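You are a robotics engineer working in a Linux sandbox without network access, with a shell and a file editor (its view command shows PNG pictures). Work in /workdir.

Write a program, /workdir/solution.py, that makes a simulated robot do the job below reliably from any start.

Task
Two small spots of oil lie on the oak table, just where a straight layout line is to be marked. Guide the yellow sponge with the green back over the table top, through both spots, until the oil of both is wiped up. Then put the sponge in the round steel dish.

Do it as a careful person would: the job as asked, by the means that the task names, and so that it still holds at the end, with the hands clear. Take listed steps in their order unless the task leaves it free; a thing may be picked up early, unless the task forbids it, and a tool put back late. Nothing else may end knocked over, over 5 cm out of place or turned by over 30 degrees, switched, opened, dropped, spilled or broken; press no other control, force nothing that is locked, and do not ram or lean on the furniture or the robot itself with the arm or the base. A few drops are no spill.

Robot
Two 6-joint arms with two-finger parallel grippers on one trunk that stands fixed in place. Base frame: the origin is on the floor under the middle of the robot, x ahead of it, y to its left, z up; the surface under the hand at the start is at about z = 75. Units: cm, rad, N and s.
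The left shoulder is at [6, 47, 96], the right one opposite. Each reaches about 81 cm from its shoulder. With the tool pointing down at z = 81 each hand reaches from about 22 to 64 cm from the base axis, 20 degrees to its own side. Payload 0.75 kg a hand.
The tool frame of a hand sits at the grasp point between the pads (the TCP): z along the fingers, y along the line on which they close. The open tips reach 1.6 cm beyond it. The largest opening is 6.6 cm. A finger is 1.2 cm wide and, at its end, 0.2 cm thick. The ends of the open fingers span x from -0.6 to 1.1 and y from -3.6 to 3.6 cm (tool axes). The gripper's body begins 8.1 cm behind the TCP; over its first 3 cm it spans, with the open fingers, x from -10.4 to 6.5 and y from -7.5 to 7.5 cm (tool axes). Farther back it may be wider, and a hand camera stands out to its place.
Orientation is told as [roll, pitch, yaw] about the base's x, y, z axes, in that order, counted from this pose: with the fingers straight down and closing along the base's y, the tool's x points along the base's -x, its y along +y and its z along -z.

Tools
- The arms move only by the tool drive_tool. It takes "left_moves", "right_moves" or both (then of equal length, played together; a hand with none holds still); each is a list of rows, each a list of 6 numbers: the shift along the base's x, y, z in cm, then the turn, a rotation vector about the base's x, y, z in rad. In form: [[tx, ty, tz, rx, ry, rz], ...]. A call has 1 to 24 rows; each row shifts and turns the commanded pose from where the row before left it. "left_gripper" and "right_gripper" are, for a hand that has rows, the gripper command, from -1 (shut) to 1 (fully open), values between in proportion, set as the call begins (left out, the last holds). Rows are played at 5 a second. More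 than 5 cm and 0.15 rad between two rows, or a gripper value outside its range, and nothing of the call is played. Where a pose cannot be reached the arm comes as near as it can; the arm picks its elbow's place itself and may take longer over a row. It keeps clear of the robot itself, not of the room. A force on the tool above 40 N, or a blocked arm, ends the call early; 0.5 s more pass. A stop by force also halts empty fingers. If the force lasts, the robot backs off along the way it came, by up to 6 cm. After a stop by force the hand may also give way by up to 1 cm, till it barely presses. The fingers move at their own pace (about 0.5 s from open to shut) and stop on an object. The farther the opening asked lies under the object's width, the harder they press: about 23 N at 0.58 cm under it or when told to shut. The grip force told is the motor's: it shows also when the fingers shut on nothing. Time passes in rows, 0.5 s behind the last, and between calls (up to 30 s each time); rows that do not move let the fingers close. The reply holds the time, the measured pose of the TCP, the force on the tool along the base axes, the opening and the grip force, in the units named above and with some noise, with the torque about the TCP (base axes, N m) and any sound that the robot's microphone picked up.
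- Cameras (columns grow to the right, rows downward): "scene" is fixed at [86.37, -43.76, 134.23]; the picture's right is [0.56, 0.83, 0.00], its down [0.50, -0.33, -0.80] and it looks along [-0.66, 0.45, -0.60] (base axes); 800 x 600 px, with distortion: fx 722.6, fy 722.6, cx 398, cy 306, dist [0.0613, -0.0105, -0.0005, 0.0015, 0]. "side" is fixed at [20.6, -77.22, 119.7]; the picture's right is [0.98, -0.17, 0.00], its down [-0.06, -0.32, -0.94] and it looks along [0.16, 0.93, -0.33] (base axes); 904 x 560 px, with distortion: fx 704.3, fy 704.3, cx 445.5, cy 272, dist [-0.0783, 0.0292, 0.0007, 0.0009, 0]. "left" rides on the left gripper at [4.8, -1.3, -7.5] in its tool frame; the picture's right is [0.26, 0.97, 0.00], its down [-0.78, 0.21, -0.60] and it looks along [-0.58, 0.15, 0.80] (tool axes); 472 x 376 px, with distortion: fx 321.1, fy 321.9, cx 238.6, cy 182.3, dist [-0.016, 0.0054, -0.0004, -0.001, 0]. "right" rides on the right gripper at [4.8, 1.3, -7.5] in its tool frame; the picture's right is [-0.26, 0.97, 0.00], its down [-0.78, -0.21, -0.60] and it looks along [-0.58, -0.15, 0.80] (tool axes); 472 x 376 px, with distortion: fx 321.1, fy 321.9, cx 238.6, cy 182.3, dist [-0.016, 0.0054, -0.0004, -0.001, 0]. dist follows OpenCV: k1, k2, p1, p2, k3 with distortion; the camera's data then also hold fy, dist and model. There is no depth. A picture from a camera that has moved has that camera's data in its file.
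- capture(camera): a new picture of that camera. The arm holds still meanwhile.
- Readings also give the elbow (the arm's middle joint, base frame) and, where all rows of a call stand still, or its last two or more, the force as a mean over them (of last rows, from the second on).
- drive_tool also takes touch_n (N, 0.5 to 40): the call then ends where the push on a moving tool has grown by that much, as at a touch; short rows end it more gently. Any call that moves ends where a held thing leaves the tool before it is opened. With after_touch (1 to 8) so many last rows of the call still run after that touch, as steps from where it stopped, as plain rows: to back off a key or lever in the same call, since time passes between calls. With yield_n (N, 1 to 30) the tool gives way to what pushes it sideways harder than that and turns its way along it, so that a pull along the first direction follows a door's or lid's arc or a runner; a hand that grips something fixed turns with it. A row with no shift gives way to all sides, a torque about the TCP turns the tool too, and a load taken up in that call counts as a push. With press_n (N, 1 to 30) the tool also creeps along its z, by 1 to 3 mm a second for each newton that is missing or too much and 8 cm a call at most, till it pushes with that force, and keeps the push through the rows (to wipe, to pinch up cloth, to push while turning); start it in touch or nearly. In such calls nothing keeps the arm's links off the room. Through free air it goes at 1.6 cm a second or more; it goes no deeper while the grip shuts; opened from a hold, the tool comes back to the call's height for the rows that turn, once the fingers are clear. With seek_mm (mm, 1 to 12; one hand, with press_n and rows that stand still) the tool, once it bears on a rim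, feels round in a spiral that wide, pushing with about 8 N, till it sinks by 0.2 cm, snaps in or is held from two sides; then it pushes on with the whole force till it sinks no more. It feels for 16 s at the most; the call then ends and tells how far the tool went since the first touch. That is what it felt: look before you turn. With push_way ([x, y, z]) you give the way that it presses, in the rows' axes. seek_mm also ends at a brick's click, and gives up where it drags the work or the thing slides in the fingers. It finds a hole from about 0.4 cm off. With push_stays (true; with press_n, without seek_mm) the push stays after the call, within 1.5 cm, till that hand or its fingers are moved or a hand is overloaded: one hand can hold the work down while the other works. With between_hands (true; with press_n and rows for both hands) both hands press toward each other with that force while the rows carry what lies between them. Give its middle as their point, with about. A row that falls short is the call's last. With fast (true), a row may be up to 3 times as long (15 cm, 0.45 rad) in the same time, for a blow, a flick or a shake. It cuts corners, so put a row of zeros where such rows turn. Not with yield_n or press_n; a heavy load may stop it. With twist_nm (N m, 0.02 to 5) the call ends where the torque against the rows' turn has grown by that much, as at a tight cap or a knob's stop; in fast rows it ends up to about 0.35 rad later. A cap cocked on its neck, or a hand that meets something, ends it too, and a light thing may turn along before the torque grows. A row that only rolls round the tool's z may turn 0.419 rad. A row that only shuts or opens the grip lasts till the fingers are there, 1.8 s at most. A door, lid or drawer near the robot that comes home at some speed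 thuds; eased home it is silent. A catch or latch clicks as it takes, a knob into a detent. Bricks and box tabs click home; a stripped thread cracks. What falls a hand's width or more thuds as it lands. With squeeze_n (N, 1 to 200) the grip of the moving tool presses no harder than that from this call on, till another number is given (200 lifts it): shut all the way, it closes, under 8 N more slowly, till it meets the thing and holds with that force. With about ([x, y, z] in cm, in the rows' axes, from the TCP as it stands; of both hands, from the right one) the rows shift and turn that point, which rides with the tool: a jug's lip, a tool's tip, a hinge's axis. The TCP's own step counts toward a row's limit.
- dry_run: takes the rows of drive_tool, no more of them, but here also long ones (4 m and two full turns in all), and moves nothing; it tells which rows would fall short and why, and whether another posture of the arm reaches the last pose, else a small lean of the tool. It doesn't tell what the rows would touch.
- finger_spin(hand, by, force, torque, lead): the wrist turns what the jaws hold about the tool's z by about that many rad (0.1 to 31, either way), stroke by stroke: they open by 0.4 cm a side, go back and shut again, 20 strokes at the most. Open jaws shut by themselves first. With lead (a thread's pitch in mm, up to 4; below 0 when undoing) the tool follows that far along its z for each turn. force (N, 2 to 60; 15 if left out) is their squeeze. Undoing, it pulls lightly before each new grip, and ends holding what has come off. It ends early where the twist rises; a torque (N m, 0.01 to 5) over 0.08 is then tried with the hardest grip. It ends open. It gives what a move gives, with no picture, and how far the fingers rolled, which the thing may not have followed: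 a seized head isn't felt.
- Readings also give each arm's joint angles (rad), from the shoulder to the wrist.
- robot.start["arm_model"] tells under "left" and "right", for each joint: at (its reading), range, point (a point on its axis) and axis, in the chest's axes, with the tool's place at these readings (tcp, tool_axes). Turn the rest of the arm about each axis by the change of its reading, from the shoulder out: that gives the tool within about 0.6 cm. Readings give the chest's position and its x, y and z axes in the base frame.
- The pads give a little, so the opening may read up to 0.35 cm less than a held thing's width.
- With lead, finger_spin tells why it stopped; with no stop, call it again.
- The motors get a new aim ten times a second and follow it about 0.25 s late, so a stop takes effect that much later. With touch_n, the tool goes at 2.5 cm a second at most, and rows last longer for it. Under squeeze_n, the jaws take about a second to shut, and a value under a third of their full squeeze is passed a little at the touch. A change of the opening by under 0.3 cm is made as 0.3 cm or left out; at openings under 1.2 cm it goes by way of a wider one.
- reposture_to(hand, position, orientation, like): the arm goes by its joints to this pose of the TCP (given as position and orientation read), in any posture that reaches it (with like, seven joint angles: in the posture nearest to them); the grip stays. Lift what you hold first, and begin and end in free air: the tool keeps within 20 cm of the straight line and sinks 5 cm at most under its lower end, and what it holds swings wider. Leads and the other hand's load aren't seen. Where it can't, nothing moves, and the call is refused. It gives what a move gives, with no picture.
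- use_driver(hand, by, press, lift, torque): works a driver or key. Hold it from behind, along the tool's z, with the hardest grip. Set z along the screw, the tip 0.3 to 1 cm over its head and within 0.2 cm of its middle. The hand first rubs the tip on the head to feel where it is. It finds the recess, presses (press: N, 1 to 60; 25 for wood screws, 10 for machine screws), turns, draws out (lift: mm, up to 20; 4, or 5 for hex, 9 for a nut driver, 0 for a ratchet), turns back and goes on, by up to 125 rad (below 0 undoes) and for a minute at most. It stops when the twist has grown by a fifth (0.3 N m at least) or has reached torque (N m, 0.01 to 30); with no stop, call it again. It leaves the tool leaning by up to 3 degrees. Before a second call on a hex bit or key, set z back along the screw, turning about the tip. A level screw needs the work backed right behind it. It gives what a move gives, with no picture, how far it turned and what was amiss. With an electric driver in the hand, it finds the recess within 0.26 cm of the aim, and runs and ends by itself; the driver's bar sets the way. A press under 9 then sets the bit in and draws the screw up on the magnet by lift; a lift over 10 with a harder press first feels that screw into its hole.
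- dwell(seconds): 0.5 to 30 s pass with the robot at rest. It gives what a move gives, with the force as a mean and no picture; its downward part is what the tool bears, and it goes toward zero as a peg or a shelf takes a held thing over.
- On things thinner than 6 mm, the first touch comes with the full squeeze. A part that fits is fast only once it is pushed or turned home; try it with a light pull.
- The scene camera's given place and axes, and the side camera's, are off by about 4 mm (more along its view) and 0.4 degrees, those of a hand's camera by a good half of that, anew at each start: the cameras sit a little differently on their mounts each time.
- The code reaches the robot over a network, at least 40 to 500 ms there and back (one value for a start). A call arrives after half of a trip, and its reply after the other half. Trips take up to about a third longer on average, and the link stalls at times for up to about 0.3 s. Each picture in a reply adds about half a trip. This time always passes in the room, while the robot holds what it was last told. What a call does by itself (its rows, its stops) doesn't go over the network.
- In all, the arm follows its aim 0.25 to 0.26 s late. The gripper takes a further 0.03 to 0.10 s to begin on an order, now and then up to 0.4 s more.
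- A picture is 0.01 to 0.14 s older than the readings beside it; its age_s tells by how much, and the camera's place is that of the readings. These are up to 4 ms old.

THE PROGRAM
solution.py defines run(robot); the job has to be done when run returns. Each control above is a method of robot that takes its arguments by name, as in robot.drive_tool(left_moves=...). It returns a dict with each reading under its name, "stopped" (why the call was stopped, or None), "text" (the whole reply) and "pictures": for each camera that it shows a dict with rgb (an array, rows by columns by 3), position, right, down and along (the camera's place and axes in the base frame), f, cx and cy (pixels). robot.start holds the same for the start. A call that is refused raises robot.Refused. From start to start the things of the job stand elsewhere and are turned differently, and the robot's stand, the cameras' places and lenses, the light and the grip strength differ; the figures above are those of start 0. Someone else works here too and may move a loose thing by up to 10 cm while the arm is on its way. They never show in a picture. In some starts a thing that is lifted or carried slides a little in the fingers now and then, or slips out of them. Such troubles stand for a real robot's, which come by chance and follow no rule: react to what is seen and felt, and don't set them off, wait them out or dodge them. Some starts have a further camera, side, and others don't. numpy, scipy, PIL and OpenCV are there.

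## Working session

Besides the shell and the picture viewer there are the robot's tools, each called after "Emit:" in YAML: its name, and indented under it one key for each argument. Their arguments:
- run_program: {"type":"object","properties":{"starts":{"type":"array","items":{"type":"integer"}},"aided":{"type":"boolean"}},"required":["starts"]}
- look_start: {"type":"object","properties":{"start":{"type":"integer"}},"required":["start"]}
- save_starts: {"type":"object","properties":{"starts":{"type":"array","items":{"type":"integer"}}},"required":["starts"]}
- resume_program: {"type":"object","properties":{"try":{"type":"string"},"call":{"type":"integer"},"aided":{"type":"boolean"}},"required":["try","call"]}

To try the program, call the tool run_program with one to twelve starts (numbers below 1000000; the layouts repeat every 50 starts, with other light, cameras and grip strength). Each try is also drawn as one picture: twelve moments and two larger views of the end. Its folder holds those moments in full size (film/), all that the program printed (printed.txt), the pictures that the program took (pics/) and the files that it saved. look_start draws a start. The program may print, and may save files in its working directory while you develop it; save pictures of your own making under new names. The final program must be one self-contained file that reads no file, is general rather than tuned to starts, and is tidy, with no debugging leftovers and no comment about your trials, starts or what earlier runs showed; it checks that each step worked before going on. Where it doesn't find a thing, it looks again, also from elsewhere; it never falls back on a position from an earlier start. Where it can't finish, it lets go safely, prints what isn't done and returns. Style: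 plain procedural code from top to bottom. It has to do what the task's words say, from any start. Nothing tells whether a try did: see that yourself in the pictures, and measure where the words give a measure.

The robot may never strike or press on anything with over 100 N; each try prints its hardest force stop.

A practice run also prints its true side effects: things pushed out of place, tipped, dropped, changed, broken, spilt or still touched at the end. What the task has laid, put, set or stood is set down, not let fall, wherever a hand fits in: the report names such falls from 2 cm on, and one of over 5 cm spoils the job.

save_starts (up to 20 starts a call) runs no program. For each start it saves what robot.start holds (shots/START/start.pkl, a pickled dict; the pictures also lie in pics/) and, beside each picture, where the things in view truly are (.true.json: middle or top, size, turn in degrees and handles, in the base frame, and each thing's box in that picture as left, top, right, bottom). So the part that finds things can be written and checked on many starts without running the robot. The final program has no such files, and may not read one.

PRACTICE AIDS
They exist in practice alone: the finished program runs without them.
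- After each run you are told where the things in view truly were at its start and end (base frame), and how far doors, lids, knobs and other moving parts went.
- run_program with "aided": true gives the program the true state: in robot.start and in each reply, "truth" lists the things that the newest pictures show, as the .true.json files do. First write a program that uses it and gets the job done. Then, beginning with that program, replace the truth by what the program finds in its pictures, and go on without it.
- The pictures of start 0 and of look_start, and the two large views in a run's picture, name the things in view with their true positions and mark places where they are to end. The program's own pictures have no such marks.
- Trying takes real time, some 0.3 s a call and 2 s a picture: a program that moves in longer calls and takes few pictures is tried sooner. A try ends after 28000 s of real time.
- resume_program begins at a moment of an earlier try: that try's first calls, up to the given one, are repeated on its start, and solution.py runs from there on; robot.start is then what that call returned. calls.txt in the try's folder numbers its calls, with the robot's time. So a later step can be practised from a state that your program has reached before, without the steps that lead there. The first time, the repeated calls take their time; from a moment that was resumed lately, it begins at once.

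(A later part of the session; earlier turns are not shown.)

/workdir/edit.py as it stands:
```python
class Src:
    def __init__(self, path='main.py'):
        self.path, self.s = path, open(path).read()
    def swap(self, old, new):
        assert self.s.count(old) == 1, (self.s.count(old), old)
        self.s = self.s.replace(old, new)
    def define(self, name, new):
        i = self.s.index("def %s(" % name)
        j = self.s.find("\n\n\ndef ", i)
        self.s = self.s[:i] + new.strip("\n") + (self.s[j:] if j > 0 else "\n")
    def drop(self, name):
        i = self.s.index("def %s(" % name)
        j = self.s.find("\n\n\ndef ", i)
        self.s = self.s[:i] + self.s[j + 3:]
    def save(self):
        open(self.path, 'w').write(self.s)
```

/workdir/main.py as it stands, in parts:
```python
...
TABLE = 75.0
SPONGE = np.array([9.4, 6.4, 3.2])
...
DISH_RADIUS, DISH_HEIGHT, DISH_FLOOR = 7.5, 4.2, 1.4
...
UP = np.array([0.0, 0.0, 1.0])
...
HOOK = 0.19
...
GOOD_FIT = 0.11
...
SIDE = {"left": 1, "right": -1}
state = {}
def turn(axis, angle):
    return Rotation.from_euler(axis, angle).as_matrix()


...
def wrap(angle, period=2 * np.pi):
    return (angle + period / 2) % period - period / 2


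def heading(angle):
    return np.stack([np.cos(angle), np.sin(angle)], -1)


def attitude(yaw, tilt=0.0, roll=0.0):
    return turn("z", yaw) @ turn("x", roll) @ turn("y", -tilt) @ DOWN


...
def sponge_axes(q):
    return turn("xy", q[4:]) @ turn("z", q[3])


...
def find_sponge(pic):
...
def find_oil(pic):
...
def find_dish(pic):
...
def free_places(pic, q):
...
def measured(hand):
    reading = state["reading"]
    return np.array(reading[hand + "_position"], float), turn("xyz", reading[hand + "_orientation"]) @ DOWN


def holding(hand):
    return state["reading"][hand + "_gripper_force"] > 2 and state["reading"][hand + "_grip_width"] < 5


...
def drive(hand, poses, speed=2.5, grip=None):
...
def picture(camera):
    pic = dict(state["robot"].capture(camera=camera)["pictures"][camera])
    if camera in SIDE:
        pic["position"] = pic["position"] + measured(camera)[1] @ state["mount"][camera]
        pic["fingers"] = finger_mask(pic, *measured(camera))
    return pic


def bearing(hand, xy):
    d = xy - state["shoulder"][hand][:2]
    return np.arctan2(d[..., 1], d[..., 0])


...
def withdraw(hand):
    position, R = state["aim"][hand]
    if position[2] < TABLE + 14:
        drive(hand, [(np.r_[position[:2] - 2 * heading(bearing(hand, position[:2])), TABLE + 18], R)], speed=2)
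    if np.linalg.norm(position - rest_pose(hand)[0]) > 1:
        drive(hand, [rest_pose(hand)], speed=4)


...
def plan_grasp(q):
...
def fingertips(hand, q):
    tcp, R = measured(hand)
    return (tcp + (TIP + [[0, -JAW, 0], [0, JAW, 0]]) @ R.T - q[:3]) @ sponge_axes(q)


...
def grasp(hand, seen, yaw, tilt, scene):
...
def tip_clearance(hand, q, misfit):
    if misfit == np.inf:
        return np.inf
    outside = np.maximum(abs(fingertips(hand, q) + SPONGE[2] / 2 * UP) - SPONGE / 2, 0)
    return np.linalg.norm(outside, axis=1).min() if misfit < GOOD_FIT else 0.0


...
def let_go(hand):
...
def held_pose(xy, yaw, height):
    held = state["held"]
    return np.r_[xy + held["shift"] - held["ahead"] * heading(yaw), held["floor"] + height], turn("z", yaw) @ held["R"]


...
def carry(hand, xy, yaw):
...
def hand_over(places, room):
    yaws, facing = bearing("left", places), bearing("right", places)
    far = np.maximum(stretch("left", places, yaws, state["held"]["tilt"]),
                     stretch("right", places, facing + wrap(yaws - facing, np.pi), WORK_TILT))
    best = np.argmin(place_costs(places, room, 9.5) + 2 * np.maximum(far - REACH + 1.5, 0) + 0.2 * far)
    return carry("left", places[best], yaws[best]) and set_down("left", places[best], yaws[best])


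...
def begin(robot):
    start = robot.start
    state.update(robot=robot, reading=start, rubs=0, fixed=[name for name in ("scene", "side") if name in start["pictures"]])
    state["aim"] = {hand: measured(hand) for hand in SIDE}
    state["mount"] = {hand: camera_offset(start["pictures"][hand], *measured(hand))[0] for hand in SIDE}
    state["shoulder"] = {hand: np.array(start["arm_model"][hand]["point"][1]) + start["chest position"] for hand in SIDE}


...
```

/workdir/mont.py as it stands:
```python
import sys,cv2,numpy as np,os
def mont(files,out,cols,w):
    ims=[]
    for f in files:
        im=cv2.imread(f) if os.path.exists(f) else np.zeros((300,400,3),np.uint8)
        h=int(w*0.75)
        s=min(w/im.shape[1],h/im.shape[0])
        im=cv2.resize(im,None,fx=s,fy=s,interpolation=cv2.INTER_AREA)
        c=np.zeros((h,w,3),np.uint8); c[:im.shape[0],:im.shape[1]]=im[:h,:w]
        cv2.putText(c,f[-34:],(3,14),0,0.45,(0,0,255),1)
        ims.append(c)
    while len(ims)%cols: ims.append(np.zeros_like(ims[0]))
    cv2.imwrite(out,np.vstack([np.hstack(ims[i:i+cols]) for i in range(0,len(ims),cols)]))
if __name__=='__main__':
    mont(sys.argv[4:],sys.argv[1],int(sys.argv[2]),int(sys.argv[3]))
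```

View /workdir/view/m.png

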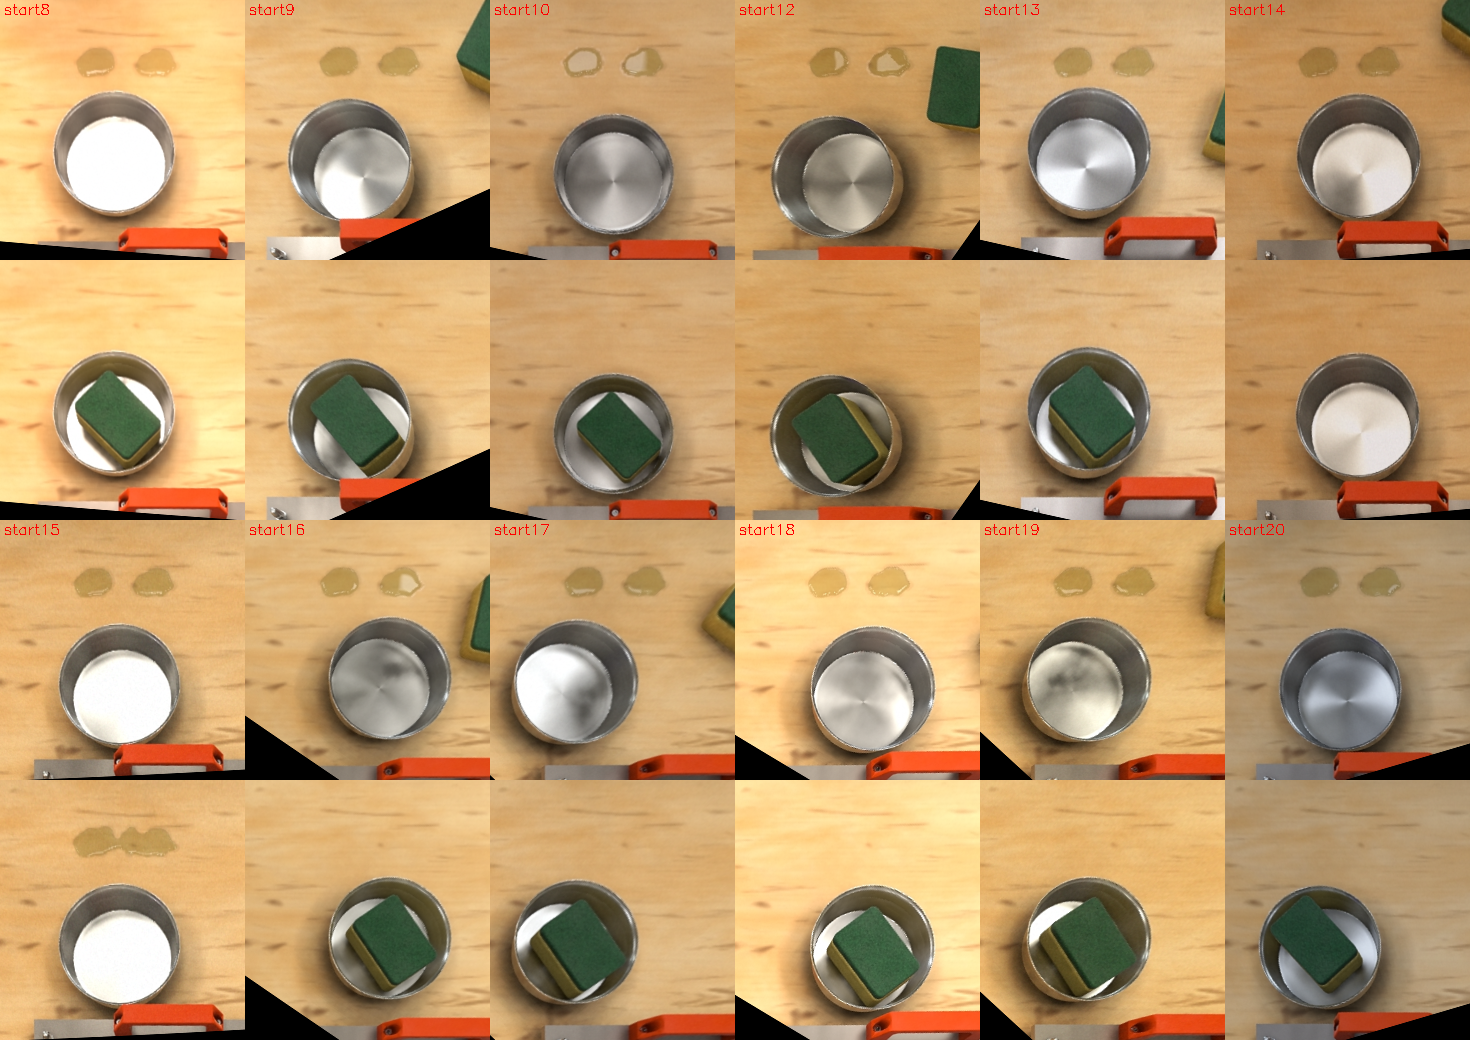

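```bash
cd /workdir && grep -n "PUT_IN_DISH" runs/018_start14/log.txt runs/018_start20/log.txt; for s in 14 20 13 12; do echo == $s; awk '/DISH_IN_PLACE/{f=1} f{print; n++} n>20{exit}' runs/018_start$s/log.txt | cut -c1-170; done
```

```text
runs/018_start14/log.txt:106:PUT_IN_DISH True
runs/018_start20/log.txt:105:PUT_IN_DISH True
runs/018_start20/log.txt:184:PUT_IN_DISH True
== 14
DISH_IN_PLACE True
   r t 138.6 p [52.  -3.3 80.7] err [ 0.2 -0.4  0.4] F [6.1, 3.4, 4.6] w 3.76 6.3
   r t 140.2 p [51.9 -3.3 79.2] err [ 0.2 -0.3  0.7] F [7.8, 6.0, 6.7] w 3.78 6.8
SET_DOWN True
PUT_IN_DISH True
   r t 141.8 p [51.7 -3.3 78.8] err [-0.  -0.2  0.3] F [-6.1, -5.3, 3.4] w 6.58 0.2
   sight [51.5 -3.3 79.1] [44.7 -1.3  1.1] misfit 0.02 tips [ 0.6 -3.2 -2.3] [ 0.5  3.3 -1.4]
   r t 143.8 p [50.3 -4.6 78.3] err [-0.5 -0.5 -1.8] F [21.3, 19.7, -5.5] w 6.58 0.0
   r t 145.4 p [49.2 -5.5 78.7] err [-0.5 -0.4 -2.2] F [20.1, 18.3, -6.9] w 6.58 0.3
   r t 147.0 p [48.3 -6.5 79.3] err [-0.5 -0.4 -2. ] F [18.8, 17.1, -6.3] w 6.58 0.1
slide5.0
   r t 149.0 p [47.4 -7.2 83.2] err [-0.3 -0.1 -1.9] F [16.0, 14.9, -7.0] w 6.58 0.2
   sight [47.2 -7.5 77.8] [ 31.   32.7 -45. ] misfit 1.78 tips [ 3.1 -3.1  1.4] [3.8 3.4 2.2]
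SHAKE
   sight [ 42.6 -12.4  80.3] [ 41.9  27.8 -32.7] misfit 0.28 tips [ 5.6 -3.5 -4.1] [ 6.8  2.9 -3.4]
SHAKE
   sight [49.1 -2.7 80.9] [35.7  8.6 12. ] misfit 0.30 tips [-3.5 -5.6  1.6] [-4.7  0.8  0.8]
SHAKE
   sight [49.3 -3.3 81.4] [22.7  8.2  3.4] misfit 0.02 tips [-2.1 -5.7  1. ] [-4.6  0.4  0.9]
SHAKE
   sight [49.2 -2.9 79.8] [25.3  1.5 21.1] misfit 0.02 tips [-2.8 -6.   1.7] [-5.   0.1  0.8]
== 20
DISH_IN_PLACE True
   r t 132.7 p [52.7 -3.8 81.2] err [ 0.1 -0.3  0.6] F [4.5, 3.9, 6.3] w 3.71 6.0
   r t 134.3 p [52.6 -3.9 79.8] err [ 0.1 -0.2  0.9] F [7.4, 5.2, 6.8] w 3.74 6.4
   r t 135.5 p [52.5 -3.8 79.6] err [ 0.1 -0.1  1.1] F [-2.9, -3.0, 9.2] w 3.74 7.0
SET_DOWN True
PUT_IN_DISH True
   r t 137.1 p [52.4 -4.  79. ] err [-0.1 -0.2  0.4] F [-4.4, -5.2, 3.6] w 6.61 0.1
   sight [52.  -4.1 79.5] [41.4 -3.6 -3.6] misfit 0.04 tips [ 0.8 -3.3 -2.4] [ 0.6  3.3 -2. ]
   r t 139.0 p [51.1 -5.2 78.3] err [-0.4 -0.6 -1.8] F [20.2, 20.2, -4.4] w 6.61 0.0
   r t 140.6 p [49.9 -6.3 79.1] err [-0.6 -0.7 -2.2] F [20.4, 19.0, -6.9] w 6.61 0.1
   r t 142.2 p [48.9 -7.2 79.7] err [-0.6 -0.7 -2.1] F [19.5, 17.5, -6.3] w 6.61 0.0
slide5.1
   r t 144.1 p [48.1 -8.  83.8] err [-0.2 -0.4 -1.8] F [17.0, 15.6, -6.7] w 6.61 0.0
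   sight [47.4 -8.  79.7] [ 21.   28.6 -51.2] misfit 1.86 tips [ 2.8 -3.7  0.3] [2.1 2.9 1. ]
SHAKE
   sight [50.3 -6.2 80.9] [ 41.6 -17.2  11.6] misfit 0.96 tips [-3.  -3.3 -0. ] [-3.1  3.3  0.3]
SHAKE
   sight [50.1 -5.  80.6] [ 22.6 -10.3  13.4] misfit 0.04 tips [-2.4 -5.1  0.7] [-4.5  1.1  0.3]
SHAKE
   sight [50.5 -5.  80.6] [ 26.7 -11.7  10.9] misfit 0.04 tips [-3.  -4.8  0.6] [-4.7  1.6  0.5]
SHAKE
== 13
DISH_IN_PLACE True
   r t 156.0 p [51.1 -6.7 81.4] err [-0.2 -0.4  0.3] F [2.0, -0.1, 5.0] w 3.68 5.7
   r t 157.8 p [51.1 -6.6 80.3] err [-0.1 -0.3  0.9] F [4.2, 1.9, 8.1] w 3.71 6.4
   r t 159.3 p [51.2 -6.5 80.1] err [-0.  -0.3  1. ] F [3.1, 0.9, 8.7] w 3.71 6.3
SET_DOWN True
PUT_IN_DISH True
   r t 162.0 p [51.2 -6.6 80.1] err [ 0.  -0.3  1. ] F [4.0, 4.3, 0.5] w 6.59 0.0
   sight [51.  -6.8 80. ] [40.9  1.6 -1.1] misfit 0.04 tips [ 0.7 -3.2 -1.4] [ 0.6  3.3 -1.6]
   r t 164.4 p [49.6 -8.  78.7] err [-0.6 -0.8 -1.8] F [9.8, 9.9, -6.7] w 6.59 0.1
   r t 166.2 p [48.5 -9.  79.8] err [-0.6 -0.8 -1.9] F [15.4, 14.6, -6.1] w 6.59 0.1
   r t 168.0 p [47.5 -9.8 80.2] err [-0.6 -0.7 -1.7] F [14.4, 13.4, -5.9] w 6.59 0.1
slide5.0
   r t 170.2 p [ 46.6 -10.6  84.1] err [-0.3 -0.5 -1.6] F [13.0, 11.2, -6.6] w 6.59 0.1
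   sight [51.  -6.6 80.1] [41.6  1.4 -1.1] misfit 0.04 tips [-5.5 -3.4  2.7] [-5.5  3.2  2.5]
LETGO True |
   r t 172.8 p [ 45.3 -11.8  91.5] err [-0.1 -0.4 -1.5] F [8.1, 8.1, -4.8] w 6.59 0.2
   r t 176.0 p [ 30.  -44.1 102.3] err [ 0.  -0.1  0.3] F [8.3, 3.2, 0.9] w 6.59 0.1
   rim [50.6 -7.6] 37
find_dish None
   rim [50.4 -8.1] 37
find_dish None
== 12
DISH_IN_PLACE True
   r t 144.9 p [56.9 -8.7 80.6] err [-0.3 -0.4 -0.1] F [-15.1, -11.8, 3.7] w 3.72 6.3
   r t 146.5 p [57.2 -8.3 79.8] err [ 0.1 -0.1  0.8] F [0.9, -0.8, 9.0] w 3.75 6.8
   r t 147.8 p [57.2 -8.3 79.6] err [ 0.1 -0.   1. ] F [3.1, 1.0, 10.0] w 3.78 6.9
SET_DOWN True
PUT_IN_DISH True
   r t 149.4 p [57.  -8.4 78.9] err [-0.1 -0.2  0.2] F [3.2, 3.6, 4.7] w 6.57 0.1
   sight [56.9 -8.5 79.8] [34.8 -0.1 -2.4] misfit 0.03 tips [ 0.5 -3.3 -2.5] [ 0.3  3.3 -2.6]
   r t 151.4 p [55.5 -9.6 78.5] err [-0.5 -0.4 -1.8] F [20.9, 16.0, -3.8] w 6.57 0.2
   r t 153.1 p [ 54.1 -10.6  78.9] err [-0.8 -0.6 -2.4] F [20.1, 16.1, -5.8] w 6.57 0.1
   r t 154.5 p [ 53.2 -11.2  79.6] err [-0.7 -0.6 -2.3] F [19.0, 14.7, -5.2] w 6.57 0.1
slide4.8
   r t 156.6 p [ 52.5 -11.8  83.7] err [-0.3 -0.3 -2. ] F [18.0, 13.4, -6.2] w 6.57 0.1
   sight [57.2 -8.8 80.1] [33.6 -0.8 -3.3] misfit 0.04 tips [-5.1 -3.3  2.2] [-5.4  3.3  2.2]
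LETGO True |
   r t 158.6 p [ 51.2 -12.8  91.2] err [ 0.  -0.1 -1.8] F [16.5, 12.5, -2.6] w 6.57 0.0
   r t 161.7 p [ 30.3 -43.7 102.1] err [0.3 0.3 0.1] F [12.0, 2.9, 3.0] w 6.57 0.0
   rim [ 57.1 -10. ] 71
find_dish [ 57.1 -10. ]
sponge [57.4 -9.6 79.6]
```

```bash
cd /workdir && P=runs/018_start14/pics; python3 mont.py view/m.png 4 400 $P/103_right.png $P/108_right.png $P/114_right.png $P/117_right.png $P/119_right.png $P/121_right.png $P/124_right.png $P/126_right.png $P/104_scene.png $P/131_scene.png $P/137_right.png $P/143_right.png; ls runs/018_start14/film; cat runs/018_start14/calls.txt | sed -n 100,130p | cut -c1-200
```

```text
00_0s.png
01_6s.png
02_25s.png
03_52s.png
04_59s.png
05_80s.png
06_106s.png
07_130s.png
08_152s.png
09_174s.png
10_202s.png
11_227s.png
100 159.1 s drive_tool
101 159.2 s capture
102 162.3 s drive_tool
103 162.4 s capture
104 165.5 s drive_tool
105 165.6 s capture
106 168.8 s drive_tool
107 170.8 s drive_tool
108 174.0 s drive_tool
109 174.1 s capture
110 174.3 s capture
111 174.5 s capture
112 177.7 s drive_tool
113 179.9 s drive_tool
114 180.1 s capture
115 180.2 s capture
116 182.7 s drive_tool
117 182.8 s capture
118 185.1 s drive_tool
119 185.2 s capture
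120 186.6 s drive_tool
121 186.7 s capture
122 189.2 s drive_tool
123 189.3 s capture
124 191.1 s drive_tool
125 191.2 s capture
126 192.7 s drive_tool
127 192.8 s capture
128 194.7 s drive_tool
129 194.8 s capture
130 196.4 s drive_tool
```

View /workdir/view/m.png

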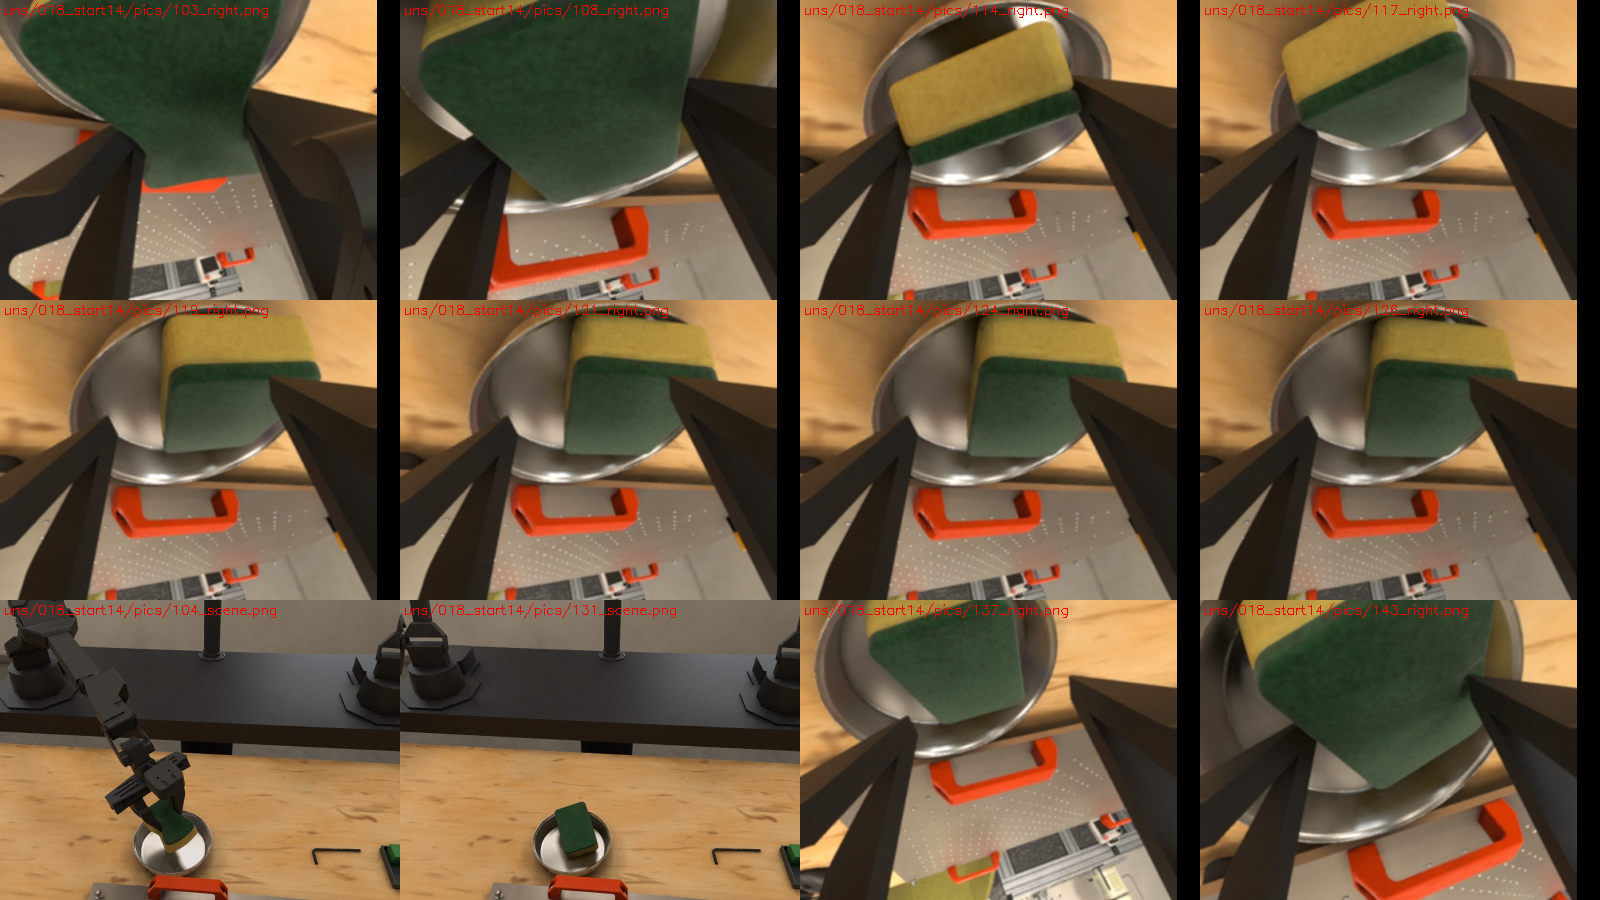

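```bash
cd /workdir && cat exp3.py; grep -v "^   [rl] t" runs/018_start15/log.txt | head -60 | cut -c1-150
```

```text
np.set_printoptions(precision=2, suppress=True, linewidth=200)
notes = []
_sight, _shake = sight_sponge, shake


def sight_sponge(hand, guess):
    q, m = _sight(hand, guess)
    t = fingertips(hand, q)
    notes.append("[%.1f %.1f %.1f m%.2f]" % (t[:, 0].mean(), t[:, 1].mean(), t[:, 2].min(), m))
    return q, m


def shake(hand, row):
    notes.append("SHAKE")
    _shake(hand, row)


def true_places():
    r = state["robot"].capture(camera="scene")
    t = {t["name"]: t for t in r["truth"]}
    s = t.get("sponge"); d = t.get("steel parts dish")
    d = d or t.get("parts dish")
    return (np.r_[s["centre"][:2], s["top_z"]] if s else np.zeros(3)), (np.array(d.get("centre", d.get("top"))[:2]) if d else np.zeros(2))


def run(robot):
    begin(robot)
    for hand in SIDE:
        withdraw(hand)
    state["oil"] = find_oil(robot.start["pictures"]["scene"])
    for k in range(CYCLES):
        pic = picture("scene")
        state["dish"] = find_dish(pic) if find_dish(pic) is not None else state["dish"]
        q = find_sponge(pic)
        places, room = free_places(pic, q)
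        hand, yaw, tilt = plan_grasp(q)
        if q[2] > 79:
            hand, tilt = "right", 0.4
            yaw = bearing(hand, q[:2]) + wrap(q[3] - bearing(hand, q[:2]), np.pi)
        notes.clear()
        ok = grasp(hand, q, yaw, tilt, pic)
        print(k, hand, "grasp", ok, len(notes), *(notes if not ok else notes[-1:]), end=" ")
        notes.clear()
        if ok and hand == "left":
            hand_over(places, room)
        elif ok:
            yaw = bearing(hand, state["dish"])
            place = state["dish"] + 0.5 * heading(yaw)
            carry(hand, place, yaw); set_down(hand, place, yaw, DISH_FLOOR)
            print("Fz %.0f dz %.1f" % (state["reading"]["right_wrist_force"][2], measured(hand)[0][2] - state["held"]["floor"]), end=" ")
        s0, d0 = true_places()
        state["straight"] = k % 2 == 0
        yaw = bearing("right", state["dish"])
        let_go(hand)
        withdraw(hand)
        s1, d1 = true_places()
        Rz = turn("z", -yaw)[:2, :2]
        print("| s0", Rz @ (s0[:2] - d0), s0[2], *notes, "s1", Rz @ (s1[:2] - d1), s1[2], "dish", d1 - d0)
find_oil (array([ 34.1, -21.3]), array([38. , -8.4]))
   rim [ 52.2 -14.8] 111
find_dish [ 52.2 -14.8]
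sponge [44.7  8.7 78.2]
left y-0.3 t0.00 s54
   sight [44.6  9.3 78.1] [-21.1   1.7  -0.1] misfit 0.01 tips [ 0.1 -3.4  6.3] [-0.3  3.   4.8]
   sight [44.6  9.2 78.1] [-21.2   1.8   0.2] misfit 0.01 tips [ 0.3 -2.6  3.2] [0.3 3.9 1.8]
   sight [44.5  9.2 78.1] [-21.4   1.6   0. ] misfit 0.01 tips [ 0.  -2.2  0.4] [-0.   4.3 -0.7]
   sight [44.5  9.1 78.1] [-21.    1.7  -0.3] misfit 0.01 tips [-0.4 -3.3  0.3] [-0.4  3.2 -0.9]
   sight [44.7  8.4 78.2] [-22.6   1.9  -0.1] misfit 0.02 tips [-0.1 -3.4 -2.1] [-0.3  3.2 -2.2]
STOP(25s stopped in row 2 (left hand): the held t w3.7)
GRASP True {'shift': [-0.16, 0.54], 'ahead': -0.11, 'floor': 77.82, 'spare': 1.03, 'yaw': -0.39, 'tilt': 0.0}
grasp [-0.2  0.5]
carry left [31.8  2.1] -1.05 True height 3.4
o0.97
SET_DOWN True
HAND_OVER True
   sight [31.8  2.4 78.2] [-60.8   1.8  -0.5] misfit 0.02 tips [-0.3 -3.3 -2.2] [-0.3  3.3 -2.2]
slide6.2
   sight [31.3  2.7 78. ] [-63.    1.7  -0.3] misfit 0.02 tips [-5.9 -3.3 -2. ] [-6.1  3.3 -2.1]
   sight [31.3  2.9 78. ] [-62.9   2.1  -0.2] misfit 0.02 tips [-7.2 -3.4  2.4] [-7.5  3.2  2.4]
LETGO True |
   rim [ 52.2 -14.8] 111
find_dish [ 52.2 -14.8]
sponge [31.7  2.6 78.2]
right y2.1 t0.40 s52
   sight [31.3  3.6 78.6] [117.1   2.1  -0.5] misfit 0.02 tips [-0.8 -2.5  4.6] [-1.2  4.1  3.8]
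   sight [31.4  3.3 78.6] [117.    2.2  -0.2] misfit 0.01 tips [ 0.9 -2.7  3.2] [0.9 3.7 1.8]
   sight [31.5  3.1 78.6] [117.    2.4   0.1] misfit 0.02 tips [ 0.6 -2.3  0.4] [ 0.6  4.1 -0.8]
   sight [31.7  3.3 78.5] [115.5   2.5   0.3] misfit 0.03 tips [ 0.3 -3.1  0.3] [ 0.2  3.3 -0.9]
   sight [32.1  3.5 78.6] [115.6   2.2   1.2] misfit 0.03 tips [ 0.2 -3.1  0.5] [ 0.2  3.3 -0.9]
   sight [32.4  3.9 78.7] [113.6   1.3   3. ] misfit 0.02 tips [ 0.3 -3.1  0.6] [ 0.1  3.3 -0.8]
   sight [32.9  4.3 78.8] [112.7   0.4   5.3] misfit 0.02 tips [ 0.3 -3.1  0.7] [ 0.2  3.3 -0.9]
   sight [33.2  4.5 78.8] [112.4   0.1   6.5] misfit 0.02 tips [ 0.2 -3.1  0.5] [ 0.2  3.3 -0.9]
GRASP False 
grasp FAILED
   sight [33.6  4.9 78.9] [109.7  -0.    7.6] misfit 0.02 tips [ 0.4 -3.1  0.5] [ 0.1  3.3 -0.9]
slide6.8
   sight [34.7  2.7 80. ] [105.2  21.1   8.1] misfit 0.06 tips [-3.9 -3.3 -0.2] [-4.9  3.2 -0.5]
slide2.1
   sight [34.   4.1 78.8] [108.5   2.4  -0.4] misfit 0.04 tips [-8.6 -3.6  3.7] [-9.1  3.   3.4]
LETGO True |
   rim [ 52.2 -14.8] 111
find_dish [ 52.2 -14.8]
sponge [33.7  3.  78.2]
right y2.0 t0.40 s53
   sight [33.3  3.9 78.6] [108.7   2.4  -0.1] misfit 0.01 tips [-0.8 -2.6  4.6] [-1.2  3.9  3.7]
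   sight [33.3  3.8 78.6] [108.4   2.3  -0.2] misfit 0.01 tips [ 0.9 -2.7  3.4] [0.9 3.7 2. ]
   sight [33.4  3.6 78.5] [108.4   2.3   0.1] misfit 0.02 tips [ 0.8 -2.4  0.6] [ 0.8  4.  -0.7]
   sight [34.2  3.7 78.9] [103.4   0.8   8.4] misfit 0.03 tips [ 0.5 -2.5  0.2] [-0.   3.7 -1.9]
   sight [34.6  4.  78.9] [102.    1.    8.5] misfit 0.02 tips [ 0.1 -3.1  0.4] [-0.1  3.4 -0.9]
   sight [35.1  4.4 78.9] [98.7  1.6  9. ] misfit 0.03 tips [ 0.2 -3.1  0.4] [-0.1  3.4 -0.9]
   sight [35.5  4.8 79. ] [95.4  1.8 10.4] misfit 0.02 tips [ 0.2 -3.1  0.5] [-0.2  3.4 -0.9]
   sight [36.1  5.1 79. ] [91.   2.6 10.2] misfit 0.02 tips [ 0.4 -3.1  0.4] [-0.1  3.4 -0.9]
GRASP False 
grasp FAILED
   sight [36.5  5.4 79. ] [87.7  3.3 10.9] misfit 0.02 tips [ 0.3 -3.1  0.4] [-0.1  3.4 -0.9]
slide6.6
   sight [36.6  3.3 78.7] [82.2  2.6  0.1] misfit 0.04 tips [-3.9 -3.3 -0.4] [-4.9  3.2 -0.4]
slide2.1
```

```bash
cd /workdir && cp main.py main_v2.py && cat > e.py <<'EOF'
from edit import Src
s = Src()
s.swap("elif gap > 0.12:", "elif gap > 0.25:")
s.swap("    shift = np.zeros(2)\n", "    untouched = q\n")
s.swap("target, speed, shift = (0.5, -0.6, HOOK), 0.4, q[:2] - seen[:2]", "target, speed, untouched = (0.5, -0.6, HOOK), 0.4, q")
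s.swap('''    tcp = measured(hand)[0]
    raised = q[2] - TABLE - SPONGE[2]
''', '''    tcp, R = measured(hand)
    pitch = np.arcsin(R[:, 2] @ sponge_axes(q)[:, 0])
    raised = q[2] - TABLE - SPONGE[2]
''')
s.swap('"shift": shift,', '"shift": untouched[:2] - seen[:2],')
s.swap('np.clip(q[4:], -0.08, 0.08)) @ attitude(q[3], tilt)', 'np.clip(untouched[4:], -0.05, 0.05)) @ attitude(q[3], pitch)')
s.swap("HOOK = 0.19\n", "HOOK = 0.19\nHOVER = 0.4\n")
s.define("set_down", '''
def set_down(hand, xy, yaw, floor=0.0):
    goal, R = held_pose(xy, yaw, floor + HOVER)
    for height, trust in ((1.3, [0.6, 0.6, 0]), (0.0, [0.6, 0.6, 1])):
        error = np.clip(measured(hand)[0] - state["aim"][hand][0], -0.8, 0.8)
        if not (drive(hand, [(goal + height * UP - trust * error, R)], speed=0.7) and holding(hand)):
            return False
    return True
''')
s.save()
EOF
python3 e.py && cat > exp4.py <<'EOF'


np.set_printoptions(precision=1, suppress=True, linewidth=200)
notes = []
_sight, _shake = sight_sponge, shake


def sight_sponge(hand, guess):
    q, m = _sight(hand, guess)
    t = fingertips(hand, q)
    notes.append("[%.1f %.1f %.1f/%.1f%s]" % (t[:, 0].mean(), t[:, 1].mean(), t[0, 2], t[1, 2], "" if m < GOOD_FIT else " m%.1f" % m))
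    return q, m


def shake(hand, row):
    notes.append("SHAKE")
    _shake(hand, row)


def true_places():
    r = state["robot"].capture(camera="scene")
    t = {t["name"]: t for t in r["truth"]}
    s = t.get("sponge"); d = t.get("steel parts dish")
    d = d or t.get("parts dish")
    return (np.r_[s["centre"][:2], s["top_z"]] if s else np.zeros(3)), (np.array(d.get("centre", d.get("top"))[:2]) if d else np.zeros(2))


def release(hand):
    drive(hand, [], grip=1)
    tcp, R = measured(hand)
    q = np.r_[tcp + 0.3 * UP, np.arctan2(-R[0, 1], R[1, 1]), 0, 0]
    back = np.r_[-heading(q[3]), 0]
    q, misfit = sight_sponge(hand, q)
    low, R = state["aim"][hand]
    drive(hand, [(np.r_[low[:2], tcp[2] + 5.5], R)], speed=0.9)
    for row in (np.r_[0, 0, 0, 0.4 * UP], np.r_[3 * np.cross(back, UP), 0, 0, 0], np.r_[0, 0, 0, 0.3 * back]):
        q, misfit = sight_sponge(hand, q)
        if tip_clearance(hand, q, misfit) > 0.7:
            return True
        shake(hand, row)
    q, misfit = sight_sponge(hand, q)
    if tip_clearance(hand, q, misfit) > 0.7:
        return True
    notes.append("OLD")
    drive(hand, [(low, R)], speed=0.9)
    return let_go(hand)


def run(robot):
    begin(robot)
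    for hand in SIDE:
        withdraw(hand)
    state["oil"] = find_oil(robot.start["pictures"]["scene"])
    for k in range(CYCLES):
        pic = picture("scene")
        state["dish"] = find_dish(pic) if find_dish(pic) is not None else state["dish"]
        q = find_sponge(pic)
        places, room = free_places(pic, q)
        hand, yaw, tilt = plan_grasp(q)
        if q[2] > 79:
            hand, tilt = "right", 0.4
            yaw = bearing(hand, q[:2]) + wrap(q[3] - bearing(hand, q[:2]), np.pi)
        notes.clear()
        ok = grasp(hand, q, yaw, tilt, pic)
        print(hand[0], "g%d" % len(notes), *(notes if not ok else []), end=" ")
        notes.clear()
        if ok and hand == "left":
            hand_over(places, room)
        elif ok:
            roll = ROLLS[k % len(ROLLS)]
            state["held"]["R"] = turn("x", np.radians(roll)) @ state["held"]["R"]
            yaw = bearing(hand, state["dish"])
            carry(hand, state["dish"], yaw); set_down(hand, state["dish"], yaw, DISH_FLOOR)
            print("r%d" % roll, end=" ")
        s0, d0 = true_places()
        yaw = bearing("right", state["dish"])
        release(hand)
        withdraw(hand)
        s1, d1 = true_places()
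        print("drop %.1f" % (s0[2] - s1[2]), *notes, *(["off %.1f" % np.linalg.norm(s1[:2] - d1)] if hand == "right" else []), *(["DISH", d1 - d0] if np.linalg.norm(d1 - d0) > 0.2 else []))


CYCLES, ROLLS = 7, (0, 0, 5, -5)
EOF
cat main.py exp4.py > solution.py
```

```text
(no output)
```

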